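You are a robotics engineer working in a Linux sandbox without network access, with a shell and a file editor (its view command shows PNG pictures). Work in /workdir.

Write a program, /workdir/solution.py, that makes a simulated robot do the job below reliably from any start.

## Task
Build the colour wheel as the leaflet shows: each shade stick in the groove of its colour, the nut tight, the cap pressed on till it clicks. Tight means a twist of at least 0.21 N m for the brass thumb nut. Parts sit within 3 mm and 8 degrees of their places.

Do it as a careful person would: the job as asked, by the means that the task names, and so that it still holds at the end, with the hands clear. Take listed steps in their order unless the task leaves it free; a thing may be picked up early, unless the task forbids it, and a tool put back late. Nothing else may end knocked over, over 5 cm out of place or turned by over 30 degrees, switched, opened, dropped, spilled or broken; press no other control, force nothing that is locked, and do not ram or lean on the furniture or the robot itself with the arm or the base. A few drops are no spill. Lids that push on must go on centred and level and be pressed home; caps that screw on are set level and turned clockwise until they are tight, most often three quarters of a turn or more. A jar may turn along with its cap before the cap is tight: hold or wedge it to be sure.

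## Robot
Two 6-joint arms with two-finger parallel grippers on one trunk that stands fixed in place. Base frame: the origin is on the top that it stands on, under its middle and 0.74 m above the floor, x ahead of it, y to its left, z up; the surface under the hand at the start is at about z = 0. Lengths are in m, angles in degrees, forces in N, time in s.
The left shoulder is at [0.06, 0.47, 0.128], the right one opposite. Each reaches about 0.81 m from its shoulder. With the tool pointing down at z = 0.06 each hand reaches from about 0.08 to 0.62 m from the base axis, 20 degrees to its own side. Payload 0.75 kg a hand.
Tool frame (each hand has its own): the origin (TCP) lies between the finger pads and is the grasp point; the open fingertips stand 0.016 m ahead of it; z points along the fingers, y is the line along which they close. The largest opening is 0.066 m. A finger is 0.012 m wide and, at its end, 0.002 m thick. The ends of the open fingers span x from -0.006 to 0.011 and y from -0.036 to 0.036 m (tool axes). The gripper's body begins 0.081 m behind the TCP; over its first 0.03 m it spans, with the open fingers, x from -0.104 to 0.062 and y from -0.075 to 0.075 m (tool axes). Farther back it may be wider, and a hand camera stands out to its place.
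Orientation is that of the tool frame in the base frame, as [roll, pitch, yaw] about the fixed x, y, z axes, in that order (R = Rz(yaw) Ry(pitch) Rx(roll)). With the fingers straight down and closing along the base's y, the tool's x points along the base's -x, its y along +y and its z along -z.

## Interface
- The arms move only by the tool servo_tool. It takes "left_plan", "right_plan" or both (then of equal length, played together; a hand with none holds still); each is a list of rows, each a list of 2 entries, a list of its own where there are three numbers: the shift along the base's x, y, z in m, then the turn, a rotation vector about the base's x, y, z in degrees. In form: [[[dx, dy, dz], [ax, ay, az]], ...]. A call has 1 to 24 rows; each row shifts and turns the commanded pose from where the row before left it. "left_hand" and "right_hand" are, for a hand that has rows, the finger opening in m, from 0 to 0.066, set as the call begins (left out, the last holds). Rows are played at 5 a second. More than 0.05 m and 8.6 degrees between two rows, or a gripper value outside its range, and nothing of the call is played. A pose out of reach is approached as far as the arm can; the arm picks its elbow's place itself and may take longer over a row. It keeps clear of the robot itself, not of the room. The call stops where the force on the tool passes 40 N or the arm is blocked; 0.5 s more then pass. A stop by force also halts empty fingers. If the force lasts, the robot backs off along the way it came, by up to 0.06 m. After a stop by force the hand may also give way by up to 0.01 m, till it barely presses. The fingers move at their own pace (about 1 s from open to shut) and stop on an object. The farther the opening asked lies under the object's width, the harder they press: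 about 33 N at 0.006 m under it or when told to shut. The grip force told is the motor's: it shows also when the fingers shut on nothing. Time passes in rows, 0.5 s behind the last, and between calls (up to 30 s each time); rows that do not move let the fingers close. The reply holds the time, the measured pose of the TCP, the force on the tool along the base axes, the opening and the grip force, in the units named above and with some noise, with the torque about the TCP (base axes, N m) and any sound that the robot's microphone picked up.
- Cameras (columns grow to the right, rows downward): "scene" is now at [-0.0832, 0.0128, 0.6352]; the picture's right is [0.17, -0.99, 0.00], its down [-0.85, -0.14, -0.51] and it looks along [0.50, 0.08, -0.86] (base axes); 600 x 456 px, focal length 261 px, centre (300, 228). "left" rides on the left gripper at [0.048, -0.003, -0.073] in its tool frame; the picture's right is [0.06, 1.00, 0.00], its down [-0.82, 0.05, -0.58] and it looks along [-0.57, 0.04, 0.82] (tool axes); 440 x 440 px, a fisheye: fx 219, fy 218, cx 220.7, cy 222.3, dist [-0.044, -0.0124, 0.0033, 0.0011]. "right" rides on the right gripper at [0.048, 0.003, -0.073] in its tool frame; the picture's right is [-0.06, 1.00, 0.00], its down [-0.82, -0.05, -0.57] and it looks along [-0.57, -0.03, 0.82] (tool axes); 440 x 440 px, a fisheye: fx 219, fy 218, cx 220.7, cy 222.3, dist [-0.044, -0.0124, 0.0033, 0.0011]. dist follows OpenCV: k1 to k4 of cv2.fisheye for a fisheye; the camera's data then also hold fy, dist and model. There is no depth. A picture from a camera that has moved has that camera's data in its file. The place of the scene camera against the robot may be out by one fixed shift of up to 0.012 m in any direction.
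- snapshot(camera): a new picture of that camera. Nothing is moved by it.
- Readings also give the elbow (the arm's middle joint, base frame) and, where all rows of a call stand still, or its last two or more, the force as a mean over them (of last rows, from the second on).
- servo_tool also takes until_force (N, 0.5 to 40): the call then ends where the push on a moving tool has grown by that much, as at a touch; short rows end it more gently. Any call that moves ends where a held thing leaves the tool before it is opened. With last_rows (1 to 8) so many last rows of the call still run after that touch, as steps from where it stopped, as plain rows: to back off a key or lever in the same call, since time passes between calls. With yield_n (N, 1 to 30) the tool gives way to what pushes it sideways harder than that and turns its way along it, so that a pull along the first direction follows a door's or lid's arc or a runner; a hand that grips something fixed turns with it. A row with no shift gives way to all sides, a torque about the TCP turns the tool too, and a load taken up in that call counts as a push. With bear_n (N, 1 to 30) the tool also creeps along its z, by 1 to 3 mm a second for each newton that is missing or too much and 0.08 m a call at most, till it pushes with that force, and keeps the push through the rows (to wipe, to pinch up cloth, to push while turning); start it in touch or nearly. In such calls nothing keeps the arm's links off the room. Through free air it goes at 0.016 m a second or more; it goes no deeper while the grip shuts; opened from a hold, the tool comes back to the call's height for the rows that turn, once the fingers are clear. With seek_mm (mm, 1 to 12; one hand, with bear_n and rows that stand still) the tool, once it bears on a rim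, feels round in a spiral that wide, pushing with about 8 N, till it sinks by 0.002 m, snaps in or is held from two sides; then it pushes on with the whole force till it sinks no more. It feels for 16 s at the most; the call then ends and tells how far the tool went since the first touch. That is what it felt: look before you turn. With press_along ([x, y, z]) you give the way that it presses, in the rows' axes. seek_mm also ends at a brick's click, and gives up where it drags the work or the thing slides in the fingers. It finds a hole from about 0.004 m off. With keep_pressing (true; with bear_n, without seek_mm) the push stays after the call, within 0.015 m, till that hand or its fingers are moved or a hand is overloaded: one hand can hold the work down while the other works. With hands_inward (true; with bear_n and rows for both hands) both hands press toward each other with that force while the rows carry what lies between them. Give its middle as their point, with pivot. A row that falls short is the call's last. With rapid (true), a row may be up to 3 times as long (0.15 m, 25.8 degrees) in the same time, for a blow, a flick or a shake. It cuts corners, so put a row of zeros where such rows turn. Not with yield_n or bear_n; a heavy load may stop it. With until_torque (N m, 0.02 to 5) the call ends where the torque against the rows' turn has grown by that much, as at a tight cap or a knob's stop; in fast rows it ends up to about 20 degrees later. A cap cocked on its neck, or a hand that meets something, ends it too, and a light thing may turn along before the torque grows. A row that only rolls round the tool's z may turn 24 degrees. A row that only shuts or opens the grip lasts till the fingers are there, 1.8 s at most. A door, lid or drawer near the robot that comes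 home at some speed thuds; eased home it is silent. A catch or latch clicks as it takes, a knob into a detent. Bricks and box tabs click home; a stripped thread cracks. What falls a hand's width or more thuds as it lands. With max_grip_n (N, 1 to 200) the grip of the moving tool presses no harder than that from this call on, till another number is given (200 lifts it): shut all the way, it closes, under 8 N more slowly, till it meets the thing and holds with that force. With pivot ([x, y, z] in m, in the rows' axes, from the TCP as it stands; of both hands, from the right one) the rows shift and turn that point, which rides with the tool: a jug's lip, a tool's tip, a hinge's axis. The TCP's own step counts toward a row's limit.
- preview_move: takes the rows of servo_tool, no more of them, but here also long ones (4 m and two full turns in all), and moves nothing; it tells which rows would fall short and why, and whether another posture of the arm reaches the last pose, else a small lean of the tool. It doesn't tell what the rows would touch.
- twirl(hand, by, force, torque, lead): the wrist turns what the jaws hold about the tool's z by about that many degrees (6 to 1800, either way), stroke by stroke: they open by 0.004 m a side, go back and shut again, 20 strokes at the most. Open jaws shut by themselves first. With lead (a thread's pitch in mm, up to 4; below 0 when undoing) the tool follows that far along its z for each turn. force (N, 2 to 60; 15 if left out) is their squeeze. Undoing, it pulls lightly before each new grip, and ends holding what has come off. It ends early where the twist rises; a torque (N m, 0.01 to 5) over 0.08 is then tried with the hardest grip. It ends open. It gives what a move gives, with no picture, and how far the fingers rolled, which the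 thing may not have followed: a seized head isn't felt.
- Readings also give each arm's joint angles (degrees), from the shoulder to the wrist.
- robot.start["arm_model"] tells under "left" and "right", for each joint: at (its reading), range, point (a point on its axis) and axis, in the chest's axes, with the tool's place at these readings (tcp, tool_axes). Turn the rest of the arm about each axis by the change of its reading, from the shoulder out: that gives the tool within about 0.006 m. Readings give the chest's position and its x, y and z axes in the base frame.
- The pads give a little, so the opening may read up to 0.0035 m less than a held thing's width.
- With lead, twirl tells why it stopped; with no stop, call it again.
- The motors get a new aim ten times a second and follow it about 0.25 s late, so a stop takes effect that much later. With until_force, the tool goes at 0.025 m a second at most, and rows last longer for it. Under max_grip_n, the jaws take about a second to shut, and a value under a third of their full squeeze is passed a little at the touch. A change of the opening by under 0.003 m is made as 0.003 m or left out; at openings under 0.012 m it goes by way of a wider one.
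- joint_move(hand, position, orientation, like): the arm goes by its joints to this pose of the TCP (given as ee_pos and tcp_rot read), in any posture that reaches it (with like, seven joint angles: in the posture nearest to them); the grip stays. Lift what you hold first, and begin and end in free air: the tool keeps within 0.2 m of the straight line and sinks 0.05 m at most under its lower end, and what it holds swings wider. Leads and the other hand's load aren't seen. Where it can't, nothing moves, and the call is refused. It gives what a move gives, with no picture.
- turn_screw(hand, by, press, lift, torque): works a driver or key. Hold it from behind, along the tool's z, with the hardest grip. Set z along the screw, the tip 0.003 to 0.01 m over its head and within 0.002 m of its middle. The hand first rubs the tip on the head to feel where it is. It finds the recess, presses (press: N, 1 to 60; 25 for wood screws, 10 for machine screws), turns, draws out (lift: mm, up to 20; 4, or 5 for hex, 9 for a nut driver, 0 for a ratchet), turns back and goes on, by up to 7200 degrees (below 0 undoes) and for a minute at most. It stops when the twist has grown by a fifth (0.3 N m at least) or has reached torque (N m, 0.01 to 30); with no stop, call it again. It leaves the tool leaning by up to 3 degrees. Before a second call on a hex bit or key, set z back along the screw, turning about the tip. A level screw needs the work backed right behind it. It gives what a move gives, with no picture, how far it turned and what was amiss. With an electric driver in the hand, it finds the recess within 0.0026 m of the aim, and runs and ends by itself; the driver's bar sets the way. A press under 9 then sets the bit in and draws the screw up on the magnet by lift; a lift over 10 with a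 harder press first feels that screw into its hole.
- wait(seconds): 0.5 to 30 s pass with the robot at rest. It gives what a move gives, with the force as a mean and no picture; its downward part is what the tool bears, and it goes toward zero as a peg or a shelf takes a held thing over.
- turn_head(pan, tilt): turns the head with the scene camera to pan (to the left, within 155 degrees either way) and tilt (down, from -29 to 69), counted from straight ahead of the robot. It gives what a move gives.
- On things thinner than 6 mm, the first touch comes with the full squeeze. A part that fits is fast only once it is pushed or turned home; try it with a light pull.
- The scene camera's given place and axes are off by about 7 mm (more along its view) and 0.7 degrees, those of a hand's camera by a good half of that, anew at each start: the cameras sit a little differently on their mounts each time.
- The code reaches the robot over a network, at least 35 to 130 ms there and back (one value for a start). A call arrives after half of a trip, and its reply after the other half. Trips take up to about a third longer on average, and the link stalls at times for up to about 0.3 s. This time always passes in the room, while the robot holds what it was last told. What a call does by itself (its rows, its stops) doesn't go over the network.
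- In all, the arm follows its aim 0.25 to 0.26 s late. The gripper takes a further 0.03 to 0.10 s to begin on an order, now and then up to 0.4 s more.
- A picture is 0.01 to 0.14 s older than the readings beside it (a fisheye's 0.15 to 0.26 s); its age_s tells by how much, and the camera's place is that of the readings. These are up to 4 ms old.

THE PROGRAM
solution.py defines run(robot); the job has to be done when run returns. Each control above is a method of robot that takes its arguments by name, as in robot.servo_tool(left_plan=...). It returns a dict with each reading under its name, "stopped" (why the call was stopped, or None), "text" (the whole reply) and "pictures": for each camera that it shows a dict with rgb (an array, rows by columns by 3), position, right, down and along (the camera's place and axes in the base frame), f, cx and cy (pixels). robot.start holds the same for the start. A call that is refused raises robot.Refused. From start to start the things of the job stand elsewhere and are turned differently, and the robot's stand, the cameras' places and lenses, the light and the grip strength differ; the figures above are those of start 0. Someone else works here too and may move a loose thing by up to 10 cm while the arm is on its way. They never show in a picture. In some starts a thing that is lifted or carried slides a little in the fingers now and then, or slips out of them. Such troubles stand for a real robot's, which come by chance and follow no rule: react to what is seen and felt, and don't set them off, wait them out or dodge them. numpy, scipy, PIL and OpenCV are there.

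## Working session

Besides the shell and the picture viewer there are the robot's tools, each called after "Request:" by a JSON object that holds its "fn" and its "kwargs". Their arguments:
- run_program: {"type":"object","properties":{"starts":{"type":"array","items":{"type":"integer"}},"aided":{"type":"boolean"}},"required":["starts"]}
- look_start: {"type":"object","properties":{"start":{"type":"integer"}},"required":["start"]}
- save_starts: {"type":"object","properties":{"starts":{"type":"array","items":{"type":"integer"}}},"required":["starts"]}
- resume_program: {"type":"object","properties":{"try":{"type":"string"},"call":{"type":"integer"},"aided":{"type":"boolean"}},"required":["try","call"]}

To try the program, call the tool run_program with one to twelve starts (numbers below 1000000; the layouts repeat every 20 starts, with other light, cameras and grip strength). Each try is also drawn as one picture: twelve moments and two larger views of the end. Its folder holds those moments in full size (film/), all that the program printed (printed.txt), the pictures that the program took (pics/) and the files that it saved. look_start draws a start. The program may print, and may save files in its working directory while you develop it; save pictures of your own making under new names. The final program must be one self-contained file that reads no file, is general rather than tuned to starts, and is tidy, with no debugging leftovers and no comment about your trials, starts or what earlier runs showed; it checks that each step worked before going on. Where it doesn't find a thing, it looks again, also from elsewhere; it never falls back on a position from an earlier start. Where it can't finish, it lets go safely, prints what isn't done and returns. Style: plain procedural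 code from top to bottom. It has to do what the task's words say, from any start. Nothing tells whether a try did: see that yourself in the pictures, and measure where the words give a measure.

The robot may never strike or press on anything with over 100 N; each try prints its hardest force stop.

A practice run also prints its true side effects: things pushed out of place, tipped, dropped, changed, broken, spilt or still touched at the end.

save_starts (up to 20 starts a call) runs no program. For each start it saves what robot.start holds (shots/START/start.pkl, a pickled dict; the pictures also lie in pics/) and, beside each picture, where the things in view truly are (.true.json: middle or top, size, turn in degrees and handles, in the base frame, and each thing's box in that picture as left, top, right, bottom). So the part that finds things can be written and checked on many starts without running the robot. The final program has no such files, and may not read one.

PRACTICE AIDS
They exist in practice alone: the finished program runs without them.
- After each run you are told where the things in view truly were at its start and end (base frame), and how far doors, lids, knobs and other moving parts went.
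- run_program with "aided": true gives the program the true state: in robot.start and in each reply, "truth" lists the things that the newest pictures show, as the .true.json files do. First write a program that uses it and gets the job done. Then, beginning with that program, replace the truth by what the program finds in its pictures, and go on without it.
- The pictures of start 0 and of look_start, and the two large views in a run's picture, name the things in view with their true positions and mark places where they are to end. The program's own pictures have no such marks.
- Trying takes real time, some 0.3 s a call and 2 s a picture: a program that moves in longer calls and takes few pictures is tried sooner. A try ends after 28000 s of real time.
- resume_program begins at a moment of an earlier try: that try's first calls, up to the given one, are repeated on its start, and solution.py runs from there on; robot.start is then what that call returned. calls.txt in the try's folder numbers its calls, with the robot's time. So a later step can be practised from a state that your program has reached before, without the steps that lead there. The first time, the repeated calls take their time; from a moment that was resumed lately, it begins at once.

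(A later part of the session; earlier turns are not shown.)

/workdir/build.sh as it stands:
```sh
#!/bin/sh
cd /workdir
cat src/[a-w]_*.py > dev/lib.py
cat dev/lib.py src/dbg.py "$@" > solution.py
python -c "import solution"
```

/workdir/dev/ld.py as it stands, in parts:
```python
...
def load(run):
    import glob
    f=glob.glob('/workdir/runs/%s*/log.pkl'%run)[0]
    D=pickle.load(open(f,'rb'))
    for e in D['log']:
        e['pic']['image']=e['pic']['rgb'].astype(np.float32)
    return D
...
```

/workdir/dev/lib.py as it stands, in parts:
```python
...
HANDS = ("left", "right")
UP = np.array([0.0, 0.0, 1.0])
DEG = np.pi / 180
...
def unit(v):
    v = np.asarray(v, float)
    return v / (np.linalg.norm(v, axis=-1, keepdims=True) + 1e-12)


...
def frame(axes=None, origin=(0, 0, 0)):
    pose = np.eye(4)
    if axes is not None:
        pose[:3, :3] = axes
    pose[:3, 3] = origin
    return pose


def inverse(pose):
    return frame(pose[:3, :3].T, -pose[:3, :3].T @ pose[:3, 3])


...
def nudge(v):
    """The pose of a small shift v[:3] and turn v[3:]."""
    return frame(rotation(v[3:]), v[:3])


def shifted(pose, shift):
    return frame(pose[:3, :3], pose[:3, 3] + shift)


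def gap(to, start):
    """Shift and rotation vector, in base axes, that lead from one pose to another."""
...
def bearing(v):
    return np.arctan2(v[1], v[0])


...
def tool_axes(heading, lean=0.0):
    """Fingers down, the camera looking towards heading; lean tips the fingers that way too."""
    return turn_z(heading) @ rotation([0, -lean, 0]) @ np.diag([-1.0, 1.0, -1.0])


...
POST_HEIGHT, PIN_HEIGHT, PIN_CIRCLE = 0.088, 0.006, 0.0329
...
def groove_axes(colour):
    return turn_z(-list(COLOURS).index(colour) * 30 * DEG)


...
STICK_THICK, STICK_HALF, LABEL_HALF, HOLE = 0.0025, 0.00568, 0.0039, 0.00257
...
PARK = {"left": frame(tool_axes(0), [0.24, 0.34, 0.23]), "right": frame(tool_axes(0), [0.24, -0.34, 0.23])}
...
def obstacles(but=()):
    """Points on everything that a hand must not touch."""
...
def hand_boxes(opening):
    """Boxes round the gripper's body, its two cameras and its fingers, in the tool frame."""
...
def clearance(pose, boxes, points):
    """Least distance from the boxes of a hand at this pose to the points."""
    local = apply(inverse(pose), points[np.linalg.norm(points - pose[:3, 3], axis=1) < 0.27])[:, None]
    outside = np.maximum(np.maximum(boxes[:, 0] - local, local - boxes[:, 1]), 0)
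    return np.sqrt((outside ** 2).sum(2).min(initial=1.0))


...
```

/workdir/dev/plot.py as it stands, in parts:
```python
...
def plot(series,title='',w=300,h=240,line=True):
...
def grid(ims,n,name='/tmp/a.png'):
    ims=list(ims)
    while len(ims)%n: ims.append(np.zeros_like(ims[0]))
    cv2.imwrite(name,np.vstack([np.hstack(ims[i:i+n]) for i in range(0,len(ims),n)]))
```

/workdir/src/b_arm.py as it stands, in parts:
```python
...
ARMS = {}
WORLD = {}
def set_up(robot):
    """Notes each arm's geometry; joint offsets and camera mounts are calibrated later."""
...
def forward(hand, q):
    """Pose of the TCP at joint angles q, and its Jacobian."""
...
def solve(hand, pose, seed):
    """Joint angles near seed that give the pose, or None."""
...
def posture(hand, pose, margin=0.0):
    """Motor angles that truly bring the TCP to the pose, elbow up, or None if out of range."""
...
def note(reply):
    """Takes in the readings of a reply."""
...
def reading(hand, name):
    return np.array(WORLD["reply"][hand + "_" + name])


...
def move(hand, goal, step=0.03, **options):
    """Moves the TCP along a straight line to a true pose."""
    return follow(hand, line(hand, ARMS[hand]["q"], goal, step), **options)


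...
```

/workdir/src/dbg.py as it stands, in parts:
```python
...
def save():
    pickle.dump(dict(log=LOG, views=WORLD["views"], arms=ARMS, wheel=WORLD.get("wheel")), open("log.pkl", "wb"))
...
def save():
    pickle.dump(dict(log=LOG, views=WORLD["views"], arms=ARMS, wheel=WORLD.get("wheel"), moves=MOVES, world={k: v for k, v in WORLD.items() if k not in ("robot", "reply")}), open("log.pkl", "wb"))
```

View /tmp/a.png

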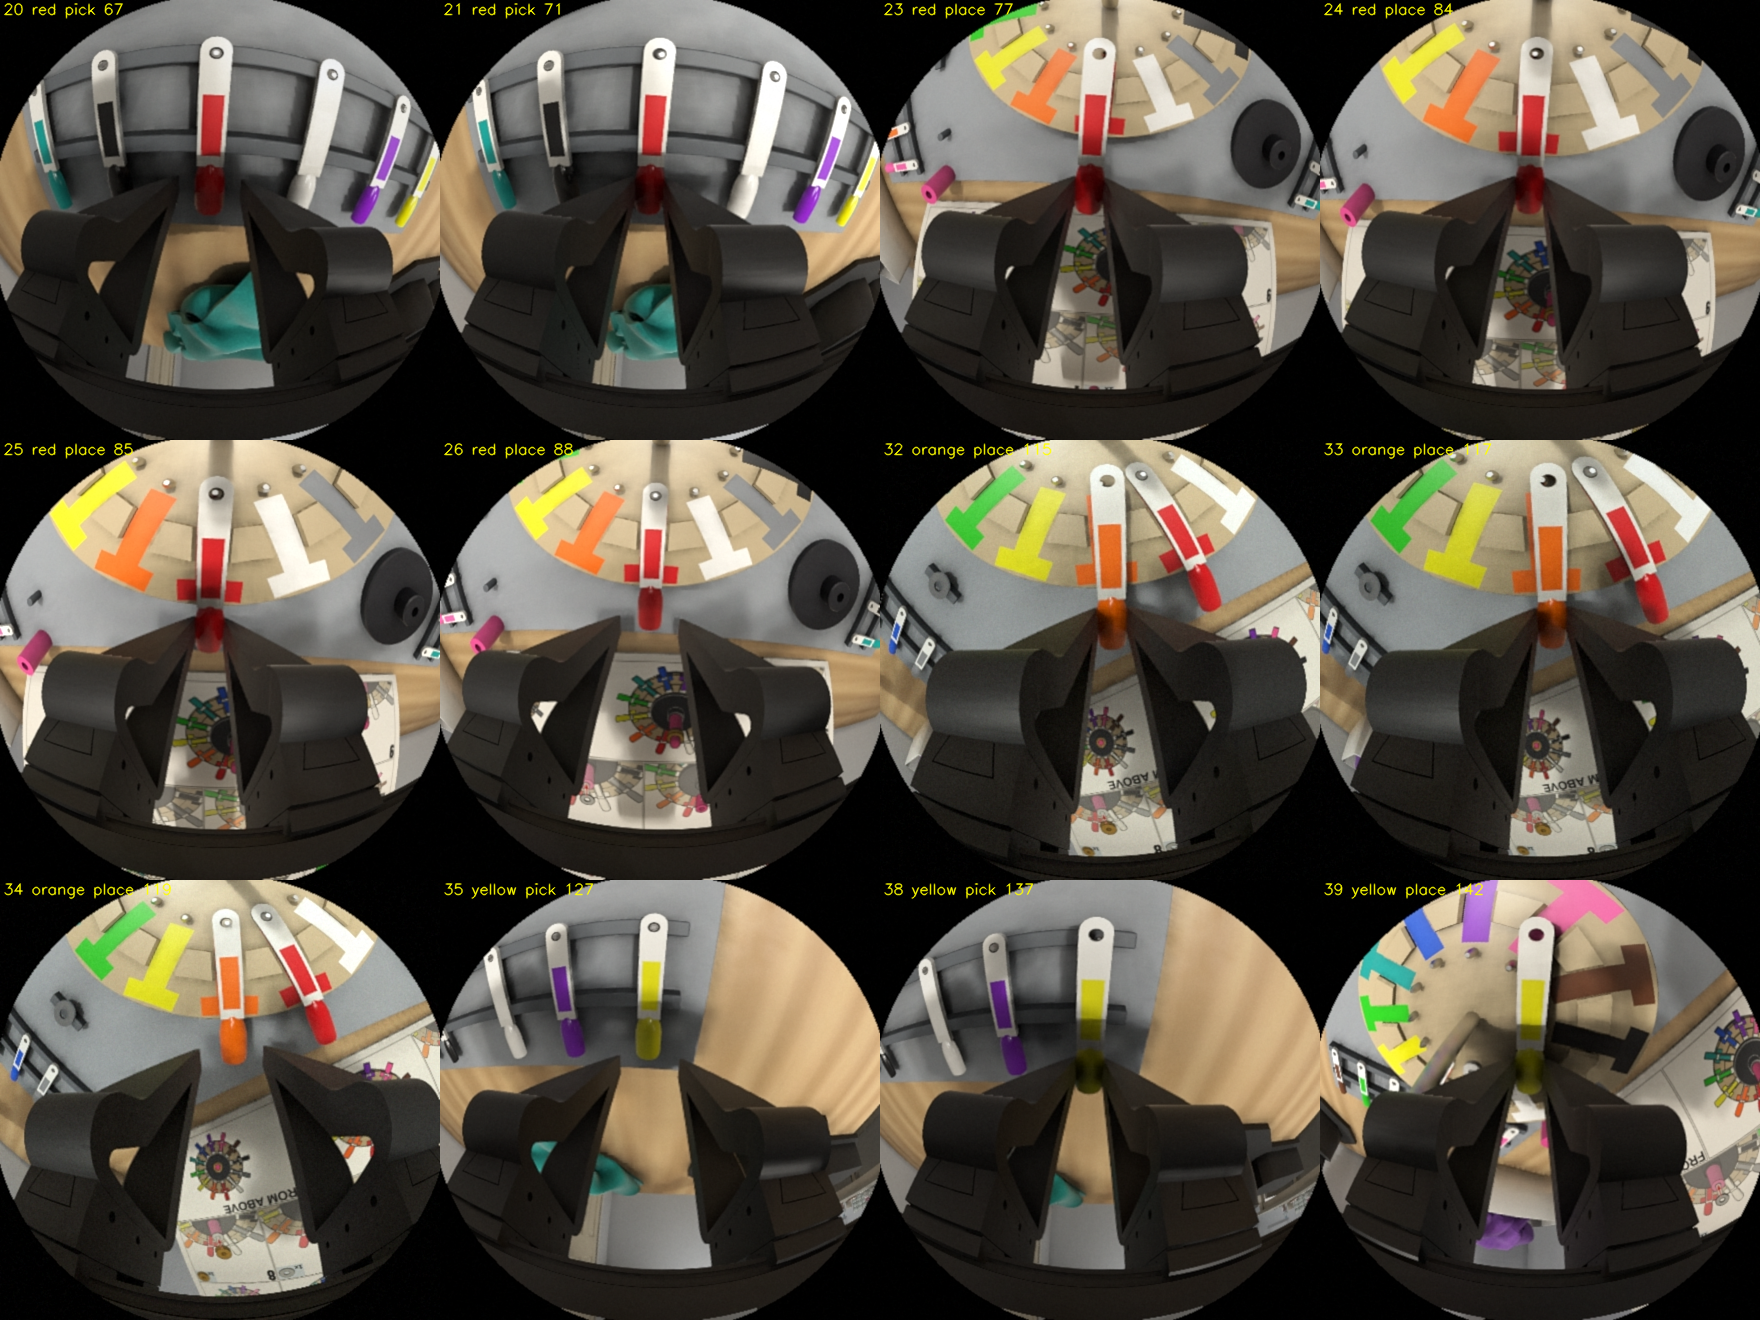

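```bash
cd /workdir; python - <<'EOF'
from dev.ld import *
from dev.lib import *
D=load('010');ARMS.update(D['arms']);WORLD.update(D['world'])
for m in D['moves']:
    if m['t0']<56 or m['goal'] is None: continue
    h=m['hand']; aq=solve(h,m['aims'][-1],m['q1'])
    print('%5.1f %s n%2d'%(m['t0'],h[0],len(m['aims'])),'want',(m['goal']-m['q0'])/DEG,'miss',(m['goal']-m['q1'])/DEG,'aim-q',(aq-m['q1'])/DEG)
e=D['log'][-1]; WORLD.update(pickle.loads(e['world'])); A=pickle.loads(e['arms'])
g=shifted(WORLD["wheel"] @ frame(groove_axes('yellow')) @ frame(None, [PIN_CIRCLE, 0, STICK_THICK])@inverse(A['left']['held']),UP*0.018)
print(clearance(g,hand_boxes(0.012),obstacles()))
EOF
```

```text
 57.0 r n16 want [-14.25 -48.68  41.9  -13.47  13.76  99.12] miss [-0.01  1.12 -1.47  0.66  1.72  0.03] aim-q [ 0.19 -0.31  0.6  -0.46  0.17  0.69]
 61.5 l n14 want [ -1.03  34.77   1.24  -6.8  -32.26  92.74] miss [-0.73  0.32 -0.58  1.61 -0.36 -1.16] aim-q [-0.81  1.22  0.27  1.23 -1.14 -1.11]
 65.4 l n 1 want [-0.69  2.74  0.79  1.22 -4.28 -1.52] miss [-0.33  0.04 -0.22  0.35 -0.12 -0.28] aim-q [-0.92  1.15  0.23  1.35 -1.15 -1.34]
 66.6 l n 1 want [-0.33  0.04 -0.22  0.35 -0.12 -0.28] miss [-0.05 -0.07 -0.07  0.27  0.11 -0.34] aim-q [-0.86  1.08 -0.78  1.52 -1.   -1.6 ]
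 70.8 l n 4 want [ 0.   -1.7  -1.04  0.2   2.71 -0.39] miss [ 0.13  0.2   0.15  0.14 -0.24  0.11] aim-q [-0.67 -0.71 -0.61  1.58 -0.78 -1.39]
 72.6 l n15 want [ 18.64  43.48 -80.86   1.73  29.8  -73.87] miss [ 0.79  2.68 -2.85 -1.75  2.63  1.18] aim-q [ 0.23  0.56 -2.5  -0.21  1.43  0.06]
 76.8 l n 5 want [ 0.63  2.57 -0.97 -1.48  0.98  1.19] miss [ 0.18 -0.91 -0.04 -0.35  0.26  0.3 ] aim-q [ 0.17  1.75 -2.69 -0.3   1.4   0.01]
 78.6 l n 1 want [ 0.18 -0.91 -0.04 -0.35  0.26  0.3 ] miss [-0.01 -0.3   0.09  0.11 -0.11  0.12] aim-q [ 0.11 -1.18 -2.59 -0.08  1.21  0.04]
 79.4 l n 1 want [-0.01 -0.3   0.09  0.11 -0.11  0.12] miss [-0.02  0.22 -0.65  0.02  0.69  0.12] aim-q [ 0.09 -0.87 -2.3   0.16  1.43  0.13]
 80.2 l n 1 want [-0.02  0.22 -0.65  0.02  0.69  0.12] miss [-0.05 -0.52  0.83 -0.25 -0.67  0.1 ] aim-q [ 0.04  1.45 -2.27 -0.09  1.06  0.19]
 81.2 l n 1 want [-0.05 -0.52  0.83 -0.25 -0.67  0.1 ] miss [-0.01 -0.02 -0.21 -0.07  0.14 -0.07] aim-q [-0.18 -1.32 -1.73 -0.35  0.9   0.09]
 82.0 l n 1 want [-0.01 -0.02 -0.21 -0.07  0.14 -0.07] miss [ 0.01  1.08 -0.84  0.14  0.5  -0.02] aim-q [-0.16 -0.23 -3.5  -0.19  1.86 -0.22]
 82.9 l n 1 want [ 0.01  1.08 -0.84  0.14  0.5  -0.02] miss [ 0.06 -0.15 -0.34  0.12  0.18 -0.01] aim-q [-0.1   2.19 -3.59  0.15  1.89 -0.22]
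 83.8 l n 2 want [ 0.6  -1.46  4.   -1.34 -3.81  0.1 ] miss [ 0.17 -0.17  0.28 -0.24 -0.41  0.13] aim-q [ 0.28 -0.82 -2.21 -0.39  0.92  0.21]
 86.5 l n 1 want [ 0.   -0.1  -3.63  0.04  3.71 -0.42] miss [ 0.02  0.55 -0.4  -0.03  0.21 -0.02] aim-q [ 0.18 -0.21 -3.7  -0.09  1.75 -0.15]
 87.6 l n15 want [-19.39 -76.87  76.93   6.48   4.77 -18.01] miss [-0.18 -2.28  3.91 -0.01 -2.18 -0.22] aim-q [-0.2  -0.48  1.33 -0.07 -0.49 -0.36]
 91.7 r n14 want [  0.94  43.2  -11.99  -5.39 -25.7   94.68] miss [-1.18  0.75 -1.05  1.43 -0.4  -1.33] aim-q [-0.73  1.21 -0.01  0.77 -1.25 -0.66]
 95.3 r n 1 want [-0.87  2.69  1.03  1.41 -4.32  0.43] miss [-0.17  0.19 -0.59  0.77  0.04 -0.88] aim-q [-0.8   1.18 -0.29  1.38 -1.09 -1.14]
 96.4 r n 1 want [-0.17  0.19 -0.59  0.77  0.04 -0.88] miss [ 0.08 -0.15 -0.02  0.12 -0.17 -0.17] aim-q [-0.67  0.98 -1.13  1.26 -0.77 -1.35]
 97.2 r n 1 want [ 0.08 -0.15 -0.02  0.12 -0.17 -0.17] miss [ 0.11 -0.05  0.38 -0.18 -0.12  0.54] aim-q [-0.32 -1.2  -0.74  1.05 -1.35 -0.75]
 98.2 r n 1 want [ 0.11 -0.05  0.38 -0.18 -0.12  0.54] miss [ 0.04  0.12  0.36  0.16  0.04 -0.28] aim-q [-0.32 -1.07  0.5   1.   -1.27 -0.9 ]
 99.0 r n 1 want [ 0.04  0.12  0.36  0.16  0.04 -0.28] miss [ 0.04 -0.04 -0.02  0.04 -0.18  0.13] aim-q [-0.29  1.03  0.38  1.25 -0.97 -0.98]
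 99.9 r n 1 want [ 0.04 -0.04 -0.02  0.04 -0.18  0.13] miss [-0.08 -0.06 -0.19  0.05 -0.01 -0.02] aim-q [-0.39 -1.2   0.19  1.29 -1.42 -0.74]
100.8 r n 1 want [-0.08 -0.06 -0.19  0.05 -0.01 -0.02] miss [-0.09  0.03  0.46 -0.1   0.06 -0.19] aim-q [-0.68 -1.15 -0.28  1.18 -1.35 -0.93]
105.0 r n 4 want [ 0.   -1.51 -1.03  0.15  2.53 -0.31] miss [-0.16 -0.36  0.25  0.07 -0.28 -0.  ] aim-q [-0.74 -1.54 -0.18  1.32 -1.18 -1.17]
106.7 r n11 want [ 16.75  24.3  -47.89   0.4   18.89 -44.22] miss [ 0.36  0.41 -1.43 -0.6   1.53  0.54] aim-q [-0.15  0.85 -0.68  0.69 -0.06 -0.33]
110.0 r n 2 want [ 0.47  0.92 -0.48 -1.01  0.05  0.72] miss [ 0.15  0.11 -0.23 -0.16  0.17  0.2 ] aim-q [-0.1   0.84 -1.48  0.46  0.15 -0.3 ]
111.2 r n 1 want [ 0.15  0.11 -0.23 -0.16  0.17  0.2 ] miss [ 0.06  0.   -0.01 -0.07  0.25  0.1 ] aim-q [-0.09  0.81 -1.42  0.44  0.34 -0.25]
112.0 r n 1 want [ 0.06  0.   -0.01 -0.07  0.25  0.1 ] miss [ 0.01 -0.03  0.07  0.04  0.2   0.04] aim-q [-0.09  0.78 -1.35  0.5   0.47 -0.24]
112.9 r n 1 want [ 0.01 -0.03  0.07  0.04  0.2   0.04] miss [-0.1  -0.1  -1.01  0.13  0.3  -0.44] aim-q [-0.2   0.68 -1.41  0.86  0.71 -0.69]
113.7 r n 1 want [-0.1  -0.1  -1.01  0.13  0.3  -0.44] miss [-0.09  0.27  0.14  0.11  0.13 -0.01] aim-q [-0.47 -1.72 -1.96  0.94  0.75 -0.87]
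114.6 r n 1 want [-0.09  0.27  0.14  0.11  0.13 -0.01] miss [ 0.04 -0.06  0.2  -0.17 -0.08  0.42] aim-q [-0.41  0.9  -0.8   0.73  0.63 -0.45]
115.4 r n 2 want [ 1.09  0.06  1.95 -2.9  -2.04  0.36] miss [-0.08 -0.29  0.19  0.01  0.12 -0.09] aim-q [-0.26  0.63 -0.67  0.53  0.27 -0.37]
118.1 r n 1 want [ 0.   -0.87 -2.3   0.09  3.13 -0.5 ] miss [ 0.03  0.38 -0.05  0.15 -0.2   0.06] aim-q [-0.28 -1.66 -1.78  0.94  0.54 -0.58]
119.2 r n14 want [-18.83 -66.45  57.51   9.01   9.5  -51.04] miss [ 0.27 -0.52  1.59 -1.01 -0.85  0.38] aim-q [-0.2  -0.33  0.83 -0.11 -0.26 -0.22]
123.0 l n14 want [ 20.64  21.28  19.99  -9.05 -30.03 114.3 ] miss [-1.26 -0.12  0.38  1.35 -1.63 -1.42] aim-q [-1.15  1.44  0.54  1.02 -1.97 -1.41]
126.9 l n 1 want [-1.36  2.77  2.1   0.7  -6.38 -1.59] miss [-0.14  0.66 -0.1   0.47 -1.06 -0.54] aim-q [-1.17  2.13  0.32  1.35 -2.53 -1.83]
128.0 l n 1 want [-0.14  0.66 -0.1   0.47 -1.06 -0.54] miss [ 0.06 -0.22  0.29  0.13 -0.33 -0.09] aim-q [-1.06  1.71 -0.36  1.33 -2.55 -1.75]
128.8 l n 1 want [ 0.06 -0.22  0.29  0.13 -0.33 -0.09] miss [-0.05 -0.22  0.17  0.05 -0.04  0.14] aim-q [-0.87 -0.15  0.73  1.35 -2.49 -1.59]
129.7 l n 1 want [-0.05 -0.22  0.17  0.05 -0.04  0.14] miss [-0.01 -0.05  0.07 -0.12  0.04  0.09] aim-q [-1.11 -0.14  0.75  1.21 -2.44 -1.24]
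130.5 l n 1 want [-0.01 -0.05  0.07 -0.12  0.04  0.09] miss [ 0.08  0.32 -0.25  0.1   0.01 -0.14] aim-q [-1.02  0.2   0.48  1.09 -1.95 -1.41]
131.3 l n 1 want [ 0.08  0.32 -0.25  0.1   0.01 -0.14] miss [-0.07 -0.02 -0.    0.02 -0.07  0.04] aim-q [-0.89  1.8  -0.45  1.34 -2.03 -1.63]
134.8 l n 4 want [ 0.   -2.16 -1.12  0.29  3.25 -0.6 ] miss [ 0.3  -0.36  0.43 -0.16 -0.06  0.31] aim-q [-0.73 -0.27 -0.02  1.18 -2.04 -1.33]
136.7 l n21 want [   4.95   55.98  -98.6     8.72   16.19 -149.78] miss [ 1.94 -0.01 -0.92 -1.81  1.9   2.12] aim-q [ 1.27  0.89 -1.06 -0.59 -0.12  0.7 ]
141.9 l n 4 want [ 2.03 -1.13  3.13 -2.04 -1.4   2.34] miss [ 1.62  0.12  0.85 -0.45  0.43  0.28] aim-q [ 2.31 -1.89  1.06 -0.76 -0.77  0.64]
143.6 l n 1 want [ 1.62  0.12  0.85 -0.45  0.43  0.28] miss [ 1.37  0.5  -0.19  0.36  0.75 -0.14] aim-q [ 3.2   1.48  0.62 -0.26  0.36  0.42]
144.4 l n 1 want [ 1.37  0.5  -0.19  0.36  0.75 -0.14] miss [ 1.26  0.59 -0.27  0.54  0.63  0.28] aim-q [ 4.05  1.92 -0.59  0.44  0.77  0.44]
145.3 l n 1 want [ 1.26  0.59 -0.27  0.54  0.63  0.28] miss [ 1.22  0.8  -0.63  0.51  0.7   0.06] aim-q [ 4.89  2.54 -1.14  0.79  1.27  0.71]
146.2 l n 1 want [ 1.22  0.8  -0.63  0.51  0.7   0.06] miss [ 1.22  0.9  -0.83  0.44  0.39  0.06] aim-q [ 5.74  3.21 -1.78  1.08  1.45  0.76]
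147.1 l n 1 want [ 1.22  0.9  -0.83  0.44  0.39  0.06] miss [ 1.19  0.33  0.3   0.46 -0.47  0.09] aim-q [ 6.57  3.27 -1.24  1.4   0.86  0.83]
0.009401221221436577
```

```bash
cd /workdir; cat > src/x4.py <<'EOF'
def run(robot):
    set_up(robot); R = {}
    h = "right"
    def raw(rows): return note(robot.servo_tool(right_plan=rows))
    def P(): return forward(h, ARMS[h]["q"])[0]
    def test(name, n, f):
        r = note(robot.joint_move(hand=h, position=[0.33, -0.2, 0.15], orientation=[180, 0, 180]))
        T0 = frame(tool_axes(0), [0.33, -0.2, 0.15]); out = [np.r_[gap(P(), T0), ARMS[h]["q"]]]
        for i in range(n):
            raw(f(i)); out.append(np.r_[gap(P(), T0), ARMS[h]["q"]])
        R[name] = np.array(out)
    Z = [0, 0, 0]
    test("zero", 12, lambda i: [[Z, Z]])
    test("t1", 24, lambda i: [[[1e-4 * (-1) ** i, 0, 0], Z]])
    test("r1", 24, lambda i: [[Z, [0, 0, 0.02 * (-1) ** i]]])
    test("t8", 16, lambda i: [[[1e-4 * (-1) ** k, 0, 0], Z] for k in range(8)])
    test("tiny", 16, lambda i: [[[1e-7 * (-1) ** i, 0, 0], [0, 0, 1e-5]]])
    test("big", 20, lambda i: [[[0.01, 0.01, 0.02], Z], [[0.01, 0.01, 0.02], Z], [[-0.01, -0.01, -0.02], Z], [[-0.01, -0.01, -0.02], Z]])
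    test("bigr", 20, lambda i: [[[0.01, 0.01, 0.02], [2, 2, 6]], [[0.01, 0.01, 0.02], [2, 2, 6]], [[-0.01, -0.01, -0.02], [-2, -2, -6]], [[-0.01, -0.01, -0.02], [-2, -2, -6]]])
    test("long", 12, lambda i: [[[0.004, 0.004, 0.008], [1, 1, 6]]] * 10 + [[[-0.004, -0.004, -0.008], [-1, -1, -6]]] * 10)
    pickle.dump(R, open("R.pkl", "wb"))
EOF
./build.sh src/x4.py
```

```text
(no output)
```

Request:
{"fn": "run_program", "kwargs": {"starts": [0]}}

```text
start 0: the program ran to its end; ended at 221 s after 152 calls; force stops 0; side effects: none; picture: runs/011_start0/film.png
truly, at the start (base frame, m): wheel stand middle [0.319, 0.002, 0.071], turned -91.0 degrees; red shade stick middle [0.347, 0.253, 0.019], turned 89.0 degrees; orange shade stick middle [0.379, -0.227, 0.019], turned -91.0 degrees; yellow shade stick middle [0.215, 0.256, 0.019], turned 89.0 degrees; green shade stick middle [0.247, -0.224, 0.019], turned -91.0 degrees; teal shade stick middle [0.435, 0.251, 0.019], turned 89.0 degrees; blue shade stick middle [0.291, -0.225, 0.019], turned -91.0 degrees; purple shade stick middle [0.259, 0.255, 0.019], turned 89.0 degrees; pink shade stick middle [0.423, -0.228, 0.019], turned -91.0 degrees; brown shade stick middle [0.203, -0.223, 0.019], turned -91.0 degrees; black shade stick middle [0.391, 0.252, 0.019], turned 89.0 degrees; grey shade stick middle [0.335, -0.226, 0.019], turned -91.0 degrees; white shade stick middle [0.303, 0.254, 0.019], turned 89.0 degrees; black wheel cover middle [0.393, 0.147, 0.019], turned -91.0 degrees; pink grip sleeve middle [0.446, -0.154, 0.026], turned 139.0 degrees; wide washer middle [0.316, -0.136, 0.017], turned -91.0 degrees
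truly, at the end (base frame, m): wheel stand middle [0.319, 0.002, 0.071], turned -91.0 degrees; red shade stick middle [0.347, 0.253, 0.019], turned 89.0 degrees; orange shade stick middle [0.379, -0.227, 0.019], turned -91.0 degrees; yellow shade stick middle [0.215, 0.256, 0.019], turned 89.0 degrees; green shade stick middle [0.247, -0.224, 0.019], turned -91.0 degrees; teal shade stick middle [0.435, 0.251, 0.019], turned 89.0 degrees; blue shade stick middle [0.291, -0.225, 0.019], turned -91.0 degrees; purple shade stick middle [0.259, 0.255, 0.019], turned 89.0 degrees; pink shade stick middle [0.423, -0.228, 0.019], turned -91.0 degrees; brown shade stick middle [0.203, -0.223, 0.019], turned -91.0 degrees; black shade stick middle [0.391, 0.252, 0.019], turned 89.0 degrees; grey shade stick middle [0.335, -0.226, 0.019], turned -91.0 degrees; white shade stick middle [0.303, 0.254, 0.019], turned 89.0 degrees; black wheel cover middle [0.393, 0.147, 0.019], turned -91.0 degrees; pink grip sleeve middle [0.446, -0.154, 0.026], turned 139.0 degrees; wide washer middle [0.316, -0.136, 0.017], turned -91.0 degrees
```

```bash
cd /workdir; python - <<'EOF'
from dev.ld import *
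R=pickle.load(open('runs/011_start0/R.pkl','rb'))
ims=[]
for k,a in R.items():
    n=np.arange(len(a)); ims.append(plot([(n,a[:,i]*1e3) for i in range(3)],k+' mm',w=380,h=230)); ims.append(plot([(n,a[:,3+i]*57.3) for i in range(3)],k+' deg',w=380,h=230))
grid(ims,4)
EOF
```

```text
(no output)
```

View /tmp/a.png

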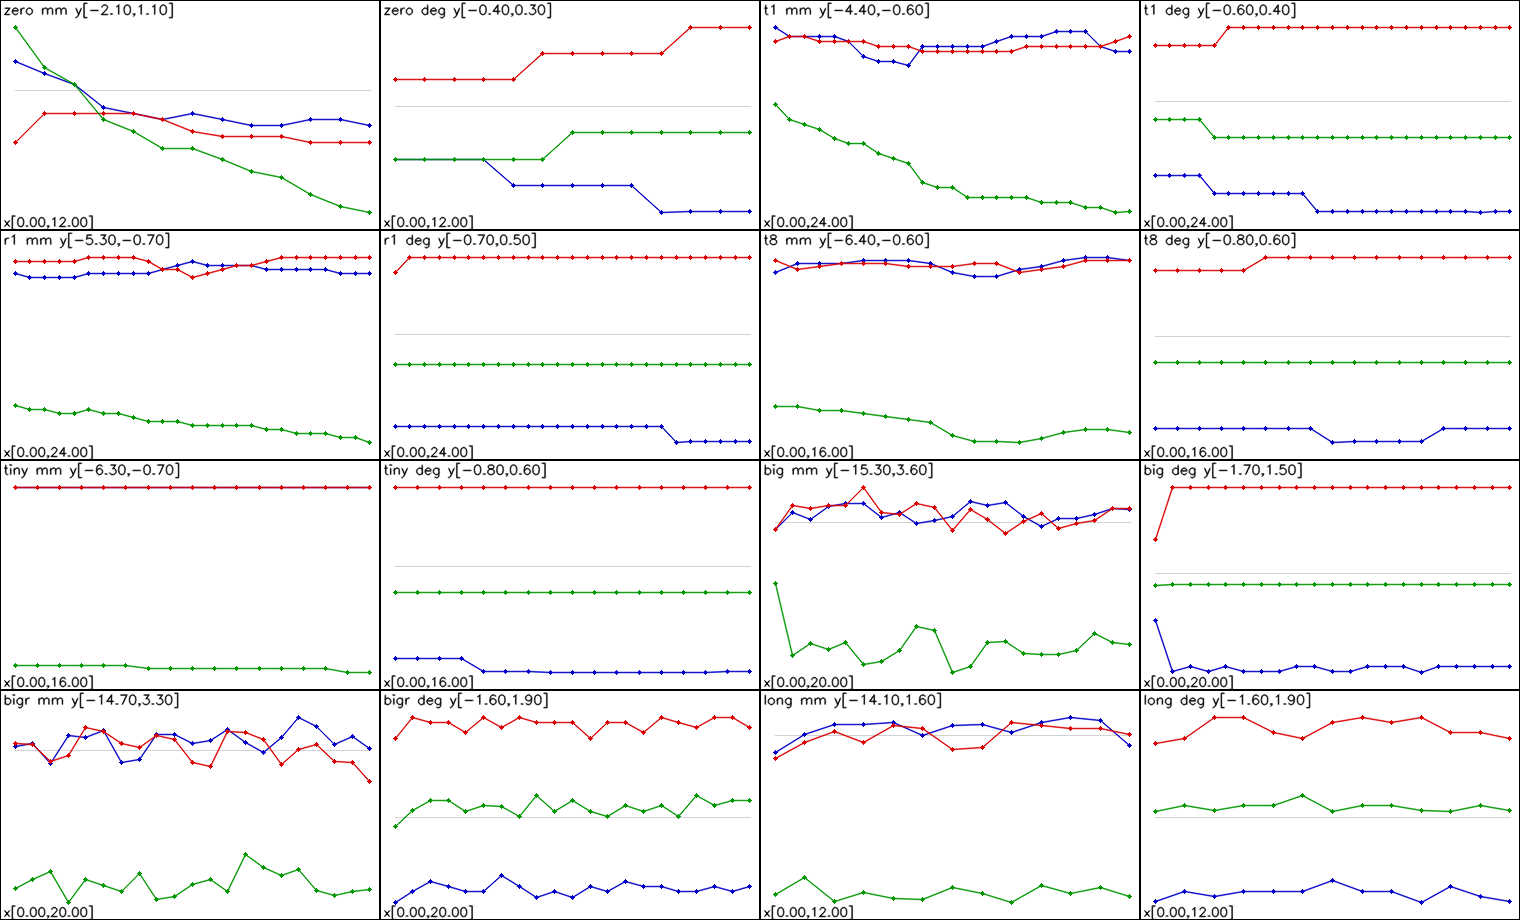

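```bash
cd /workdir; cat > src/x4.py <<'EOF'
def run(robot):
    set_up(robot); R = {}
    h = "right"
    def raw(rows): return note(robot.servo_tool(right_plan=rows))
    def P(): return forward(h, ARMS[h]["q"])[0]
    T0 = frame(tool_axes(0), [0.33, -0.2, 0.15])
    note(robot.joint_move(hand=h, position=[0.33, -0.2, 0.15], orientation=[180, 0, 180]))
    Z = np.zeros(3); u = unit([1, -0.3, -1.2])
    def row(d, w=Z): return [(np.asarray(d) * u * 1e-3).tolist(), list(map(float, w))]
    def test(name, calls, n=14):
        tot = sum(np.array(r) for c in calls for r in c); out = []
        for i in range(n):
            raw([(-tot / 2).tolist()] * 2); o = []
            for c in calls:
                raw(c); o.append(gap(P(), T0))
            out.append(o)
        a = np.array(out) * ([1e3] * 3 + [57.3] * 3); R[name] = a
        print(name)
        for k in range(len(calls)): print("   mean", a[:, k].mean(0), "sd", a[:, k].std(0), "step sd", (a[:, k] - a[:, k - 1]).std(0) if k else "")
    w = np.array([1.5, 1.0, 3.0])
    test("40+0.1", [[row(20), row(20)], [row(0.1)]])
    test("37+3", [[row(18.5), row(18.5)], [row(3)], [row(1)], [row(1)]])
    test("34+6", [[row(17), row(17)], [row(6)]])
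    test("40 w tail", [[row(18), row(18), row(2), row(1), row(1)]])
    test("28+12", [[row(14), row(14)], [row(12)]])
    test("rot", [[row(17, w), row(17, w)], [row(3, w / 4)], [row(1, w / 10)], [row(1, w / 10)], [row(0.05, w / 100)], [row(0.05, w / 100)]])
    pickle.dump(R, open("R.pkl", "wb"))
EOF
./build.sh src/x4.py
```

```text
(no output)
```

Request:
{"fn": "run_program", "kwargs": {"starts": [0], "aided": true}}

```text
start 0: the program ran to its end; ended at 317 s after 323 calls; force stops 0; side effects: none; picture: runs/012_start0/film.png
truly, at the start (base frame, m): wheel stand middle [0.319, 0.002, 0.071], turned -91.0 degrees; red shade stick middle [0.347, 0.253, 0.019], turned 89.0 degrees; orange shade stick middle [0.379, -0.227, 0.019], turned -91.0 degrees; yellow shade stick middle [0.215, 0.256, 0.019], turned 89.0 degrees; green shade stick middle [0.247, -0.224, 0.019], turned -91.0 degrees; teal shade stick middle [0.435, 0.251, 0.019], turned 89.0 degrees; blue shade stick middle [0.291, -0.225, 0.019], turned -91.0 degrees; purple shade stick middle [0.259, 0.255, 0.019], turned 89.0 degrees; pink shade stick middle [0.423, -0.228, 0.019], turned -91.0 degrees; brown shade stick middle [0.203, -0.223, 0.019], turned -91.0 degrees; black shade stick middle [0.391, 0.252, 0.019], turned 89.0 degrees; grey shade stick middle [0.335, -0.226, 0.019], turned -91.0 degrees; white shade stick middle [0.303, 0.254, 0.019], turned 89.0 degrees; black wheel cover middle [0.393, 0.147, 0.019], turned -91.0 degrees; pink grip sleeve middle [0.446, -0.154, 0.026], turned 139.0 degrees; wide washer middle [0.316, -0.136, 0.017], turned -91.0 degrees
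truly, at the end (base frame, m): wheel stand middle [0.319, 0.002, 0.071], turned -91.0 degrees; red shade stick middle [0.347, 0.253, 0.019], turned 89.0 degrees; orange shade stick middle [0.379, -0.227, 0.019], turned -91.0 degrees; yellow shade stick middle [0.215, 0.256, 0.019], turned 89.0 degrees; green shade stick middle [0.247, -0.224, 0.019], turned -91.0 degrees; teal shade stick middle [0.435, 0.251, 0.019], turned 89.0 degrees; blue shade stick middle [0.291, -0.225, 0.019], turned -91.0 degrees; purple shade stick middle [0.259, 0.255, 0.019], turned 89.0 degrees; pink shade stick middle [0.423, -0.228, 0.019], turned -91.0 degrees; brown shade stick middle [0.203, -0.223, 0.019], turned -91.0 degrees; black shade stick middle [0.391, 0.252, 0.019], turned 89.0 degrees; grey shade stick middle [0.335, -0.226, 0.019], turned -91.0 degrees; white shade stick middle [0.303, 0.254, 0.019], turned 89.0 degrees; black wheel cover middle [0.393, 0.147, 0.019], turned -91.0 degrees; pink grip sleeve middle [0.446, -0.154, 0.026], turned 139.0 degrees; wide washer middle [0.316, -0.136, 0.017], turned -91.0 degrees
40+0.1
   mean [-1.36  0.14  0.25 -0.2   0.01 -0.12] sd [1.01 0.98 1.24 0.   0.03 0.09] step sd 
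   mean [-0.92 -0.06 -1.13 -0.23  0.11 -0.11] sd [1.09 0.91 1.34 0.06 0.07 0.1 ] step sd [0.28 0.36 0.56 0.06 0.08 0.03]
37+3
   mean [-3.89  1.44  1.05 -0.1   0.08  0.  ] sd [1.17 1.28 1.44 0.   0.04 0.  ] step sd 
   mean [-1.84  0.52 -1.76 -0.16  0.1  -0.04] sd [0.84 0.92 1.4  0.06 0.04 0.05] step sd [0.44 0.52 0.48 0.06 0.07 0.05]
   mean [-1.19  0.25 -3.11 -0.2   0.13 -0.03] sd [0.93 0.74 1.31 0.08 0.06 0.05] step sd [0.31 0.36 0.45 0.09 0.05 0.05]
   mean [-0.68 -0.   -4.14 -0.24  0.16 -0.01] sd [0.88 0.77 1.4  0.07 0.08 0.04] step sd [0.42 0.35 0.56 0.09 0.07 0.05]
34+6
   mean [-5.29  1.84  0.49 -0.13  0.11  0.  ] sd [1.   1.17 1.   0.05 0.03 0.  ] step sd 
   mean [-1.36  0.99 -4.47 -0.14  0.08 -0.04] sd [0.78 1.1  1.05 0.08 0.1  0.05] step sd [0.61 0.36 0.57 0.06 0.1  0.05]
40 w tail
   mean [-1.39  1.78 -4.79 -0.14  0.09 -0.07] sd [0.84 0.59 0.67 0.06 0.05 0.05] step sd 
28+12
   mean [-10.71   4.69   2.99  -0.15   0.12   0.  ] sd [1.   1.13 1.08 0.07 0.04 0.  ] step sd 
   mean [-3.02  2.57 -6.06 -0.1   0.06 -0.01] sd [1.3  1.43 1.17 0.   0.05 0.03] step sd [0.64 0.63 0.7  0.07 0.06 0.03]
rot
   mean [-6.83  4.11 -3.95 -1.09 -0.46 -1.6 ] sd [0.52 0.96 1.28 0.16 0.14 0.12] step sd 
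   mean [-5.2   3.47 -6.51 -0.68 -0.1  -0.74] sd [0.49 0.88 1.09 0.13 0.14 0.18] step sd [0.43 0.45 0.68 0.15 0.18 0.25]
   mean [-4.71  3.34 -7.43 -0.54 -0.   -0.45] sd [0.63 0.84 1.01 0.12 0.14 0.12] step sd [0.38 0.29 0.69 0.12 0.1  0.24]
   mean [-4.14  2.98 -8.22 -0.44  0.15 -0.16] sd [0.71 0.72 0.83 0.1  0.13 0.18] step sd [0.39 0.38 0.32 0.13 0.15 0.26]
   mean [-3.95  2.84 -8.78 -0.43  0.15 -0.09] sd [0.67 0.52 0.78 0.12 0.12 0.15] step sd [0.27 0.33 0.35 0.08 0.08 0.17]
   mean [-3.94  2.62 -9.16 -0.42  0.23 -0.06] sd [0.67 0.56 0.75 0.09 0.13 0.12] step sd [0.17 0.15 0.27 0.09 0.06 0.14]
```

```bash
cd /workdir; cat runs/012_start0/printed.txt
```

```text
40+0.1
   mean [-1.36  0.14  0.25 -0.2   0.01 -0.12] sd [1.01 0.98 1.24 0.   0.03 0.09] step sd 
   mean [-0.92 -0.06 -1.13 -0.23  0.11 -0.11] sd [1.09 0.91 1.34 0.06 0.07 0.1 ] step sd [0.28 0.36 0.56 0.06 0.08 0.03]
37+3
   mean [-3.89  1.44  1.05 -0.1   0.08  0.  ] sd [1.17 1.28 1.44 0.   0.04 0.  ] step sd 
   mean [-1.84  0.52 -1.76 -0.16  0.1  -0.04] sd [0.84 0.92 1.4  0.06 0.04 0.05] step sd [0.44 0.52 0.48 0.06 0.07 0.05]
   mean [-1.19  0.25 -3.11 -0.2   0.13 -0.03] sd [0.93 0.74 1.31 0.08 0.06 0.05] step sd [0.31 0.36 0.45 0.09 0.05 0.05]
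   mean [-0.68 -0.   -4.14 -0.24  0.16 -0.01] sd [0.88 0.77 1.4  0.07 0.08 0.04] step sd [0.42 0.35 0.56 0.09 0.07 0.05]
34+6
   mean [-5.29  1.84  0.49 -0.13  0.11  0.  ] sd [1.   1.17 1.   0.05 0.03 0.  ] step sd 
   mean [-1.36  0.99 -4.47 -0.14  0.08 -0.04] sd [0.78 1.1  1.05 0.08 0.1  0.05] step sd [0.61 0.36 0.57 0.06 0.1  0.05]
40 w tail
   mean [-1.39  1.78 -4.79 -0.14  0.09 -0.07] sd [0.84 0.59 0.67 0.06 0.05 0.05] step sd 
28+12
   mean [-10.71   4.69   2.99  -0.15   0.12   0.  ] sd [1.   1.13 1.08 0.07 0.04 0.  ] step sd 
   mean [-3.02  2.57 -6.06 -0.1   0.06 -0.01] sd [1.3  1.43 1.17 0.   0.05 0.03] step sd [0.64 0.63 0.7  0.07 0.06 0.03]
rot
   mean [-6.83  4.11 -3.95 -1.09 -0.46 -1.6 ] sd [0.52 0.96 1.28 0.16 0.14 0.12] step sd 
   mean [-5.2   3.47 -6.51 -0.68 -0.1  -0.74] sd [0.49 0.88 1.09 0.13 0.14 0.18] step sd [0.43 0.45 0.68 0.15 0.18 0.25]
   mean [-4.71  3.34 -7.43 -0.54 -0.   -0.45] sd [0.63 0.84 1.01 0.12 0.14 0.12] step sd [0.38 0.29 0.69 0.12 0.1  0.24]
   mean [-4.14  2.98 -8.22 -0.44  0.15 -0.16] sd [0.71 0.72 0.83 0.1  0.13 0.18] step sd [0.39 0.38 0.32 0.13 0.15 0.26]
   mean [-3.95  2.84 -8.78 -0.43  0.15 -0.09] sd [0.67 0.52 0.78 0.12 0.12 0.15] step sd [0.27 0.33 0.35 0.08 0.08 0.17]
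   mean [-3.94  2.62 -9.16 -0.42  0.23 -0.06] sd [0.67 0.56 0.75 0.09 0.13 0.12] step sd [0.17 0.15 0.27 0.09 0.06 0.14]
```

```bash
cd /workdir; cat > src/x4.py <<'EOF'
def run(robot):
    set_up(robot); dice = np.random.RandomState(1)
    try:
        for h in HANDS:
            ARMS[h]["sag"] = np.zeros(6); move(h, PARK[h], learn=False)
        for h in HANDS:
            s = 1 if h == "left" else -1
            r = note(robot.joint_move(hand=h, position=PARK[h][:3, 3].tolist(), orientation=[180, 0, 180], like=list(reading(h, "joint angles"))))
            print(r["text"][:600])
            ARMS[h]["aim"] = PARK[h].copy(); WORLD["tag"] = "data"; n = 0
            while n < 22:
                p = np.array([dice.uniform(0.16, 0.38), s * dice.uniform(-0.06, 0.27), dice.uniform(0.18, 0.22)])
                a = bearing(p - ARMS[h]["shoulder"]) + dice.uniform(-150, 150) * DEG
                g = frame(tool_axes(a, dice.uniform(0, 14) * DEG), p)
                if posture(h, g, 4 * DEG) is None or posture(h, shifted(g, 0.012 * unit(p - ARMS[h]["shoulder"]))) is None: continue
                n += 1; move(h, g, learn=False, rest=1)
                for k in range(4):
                    move(h, g @ nudge(dice.randn(6) * np.repeat([0.003, 0.01], 3)), learn=False)
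            WORLD["tag"] = None; move(h, PARK[h], learn=False)
    except Exception:
        traceback.print_exc()
    save()
EOF
./build.sh src/x4.py
```

```text
(no output)
```

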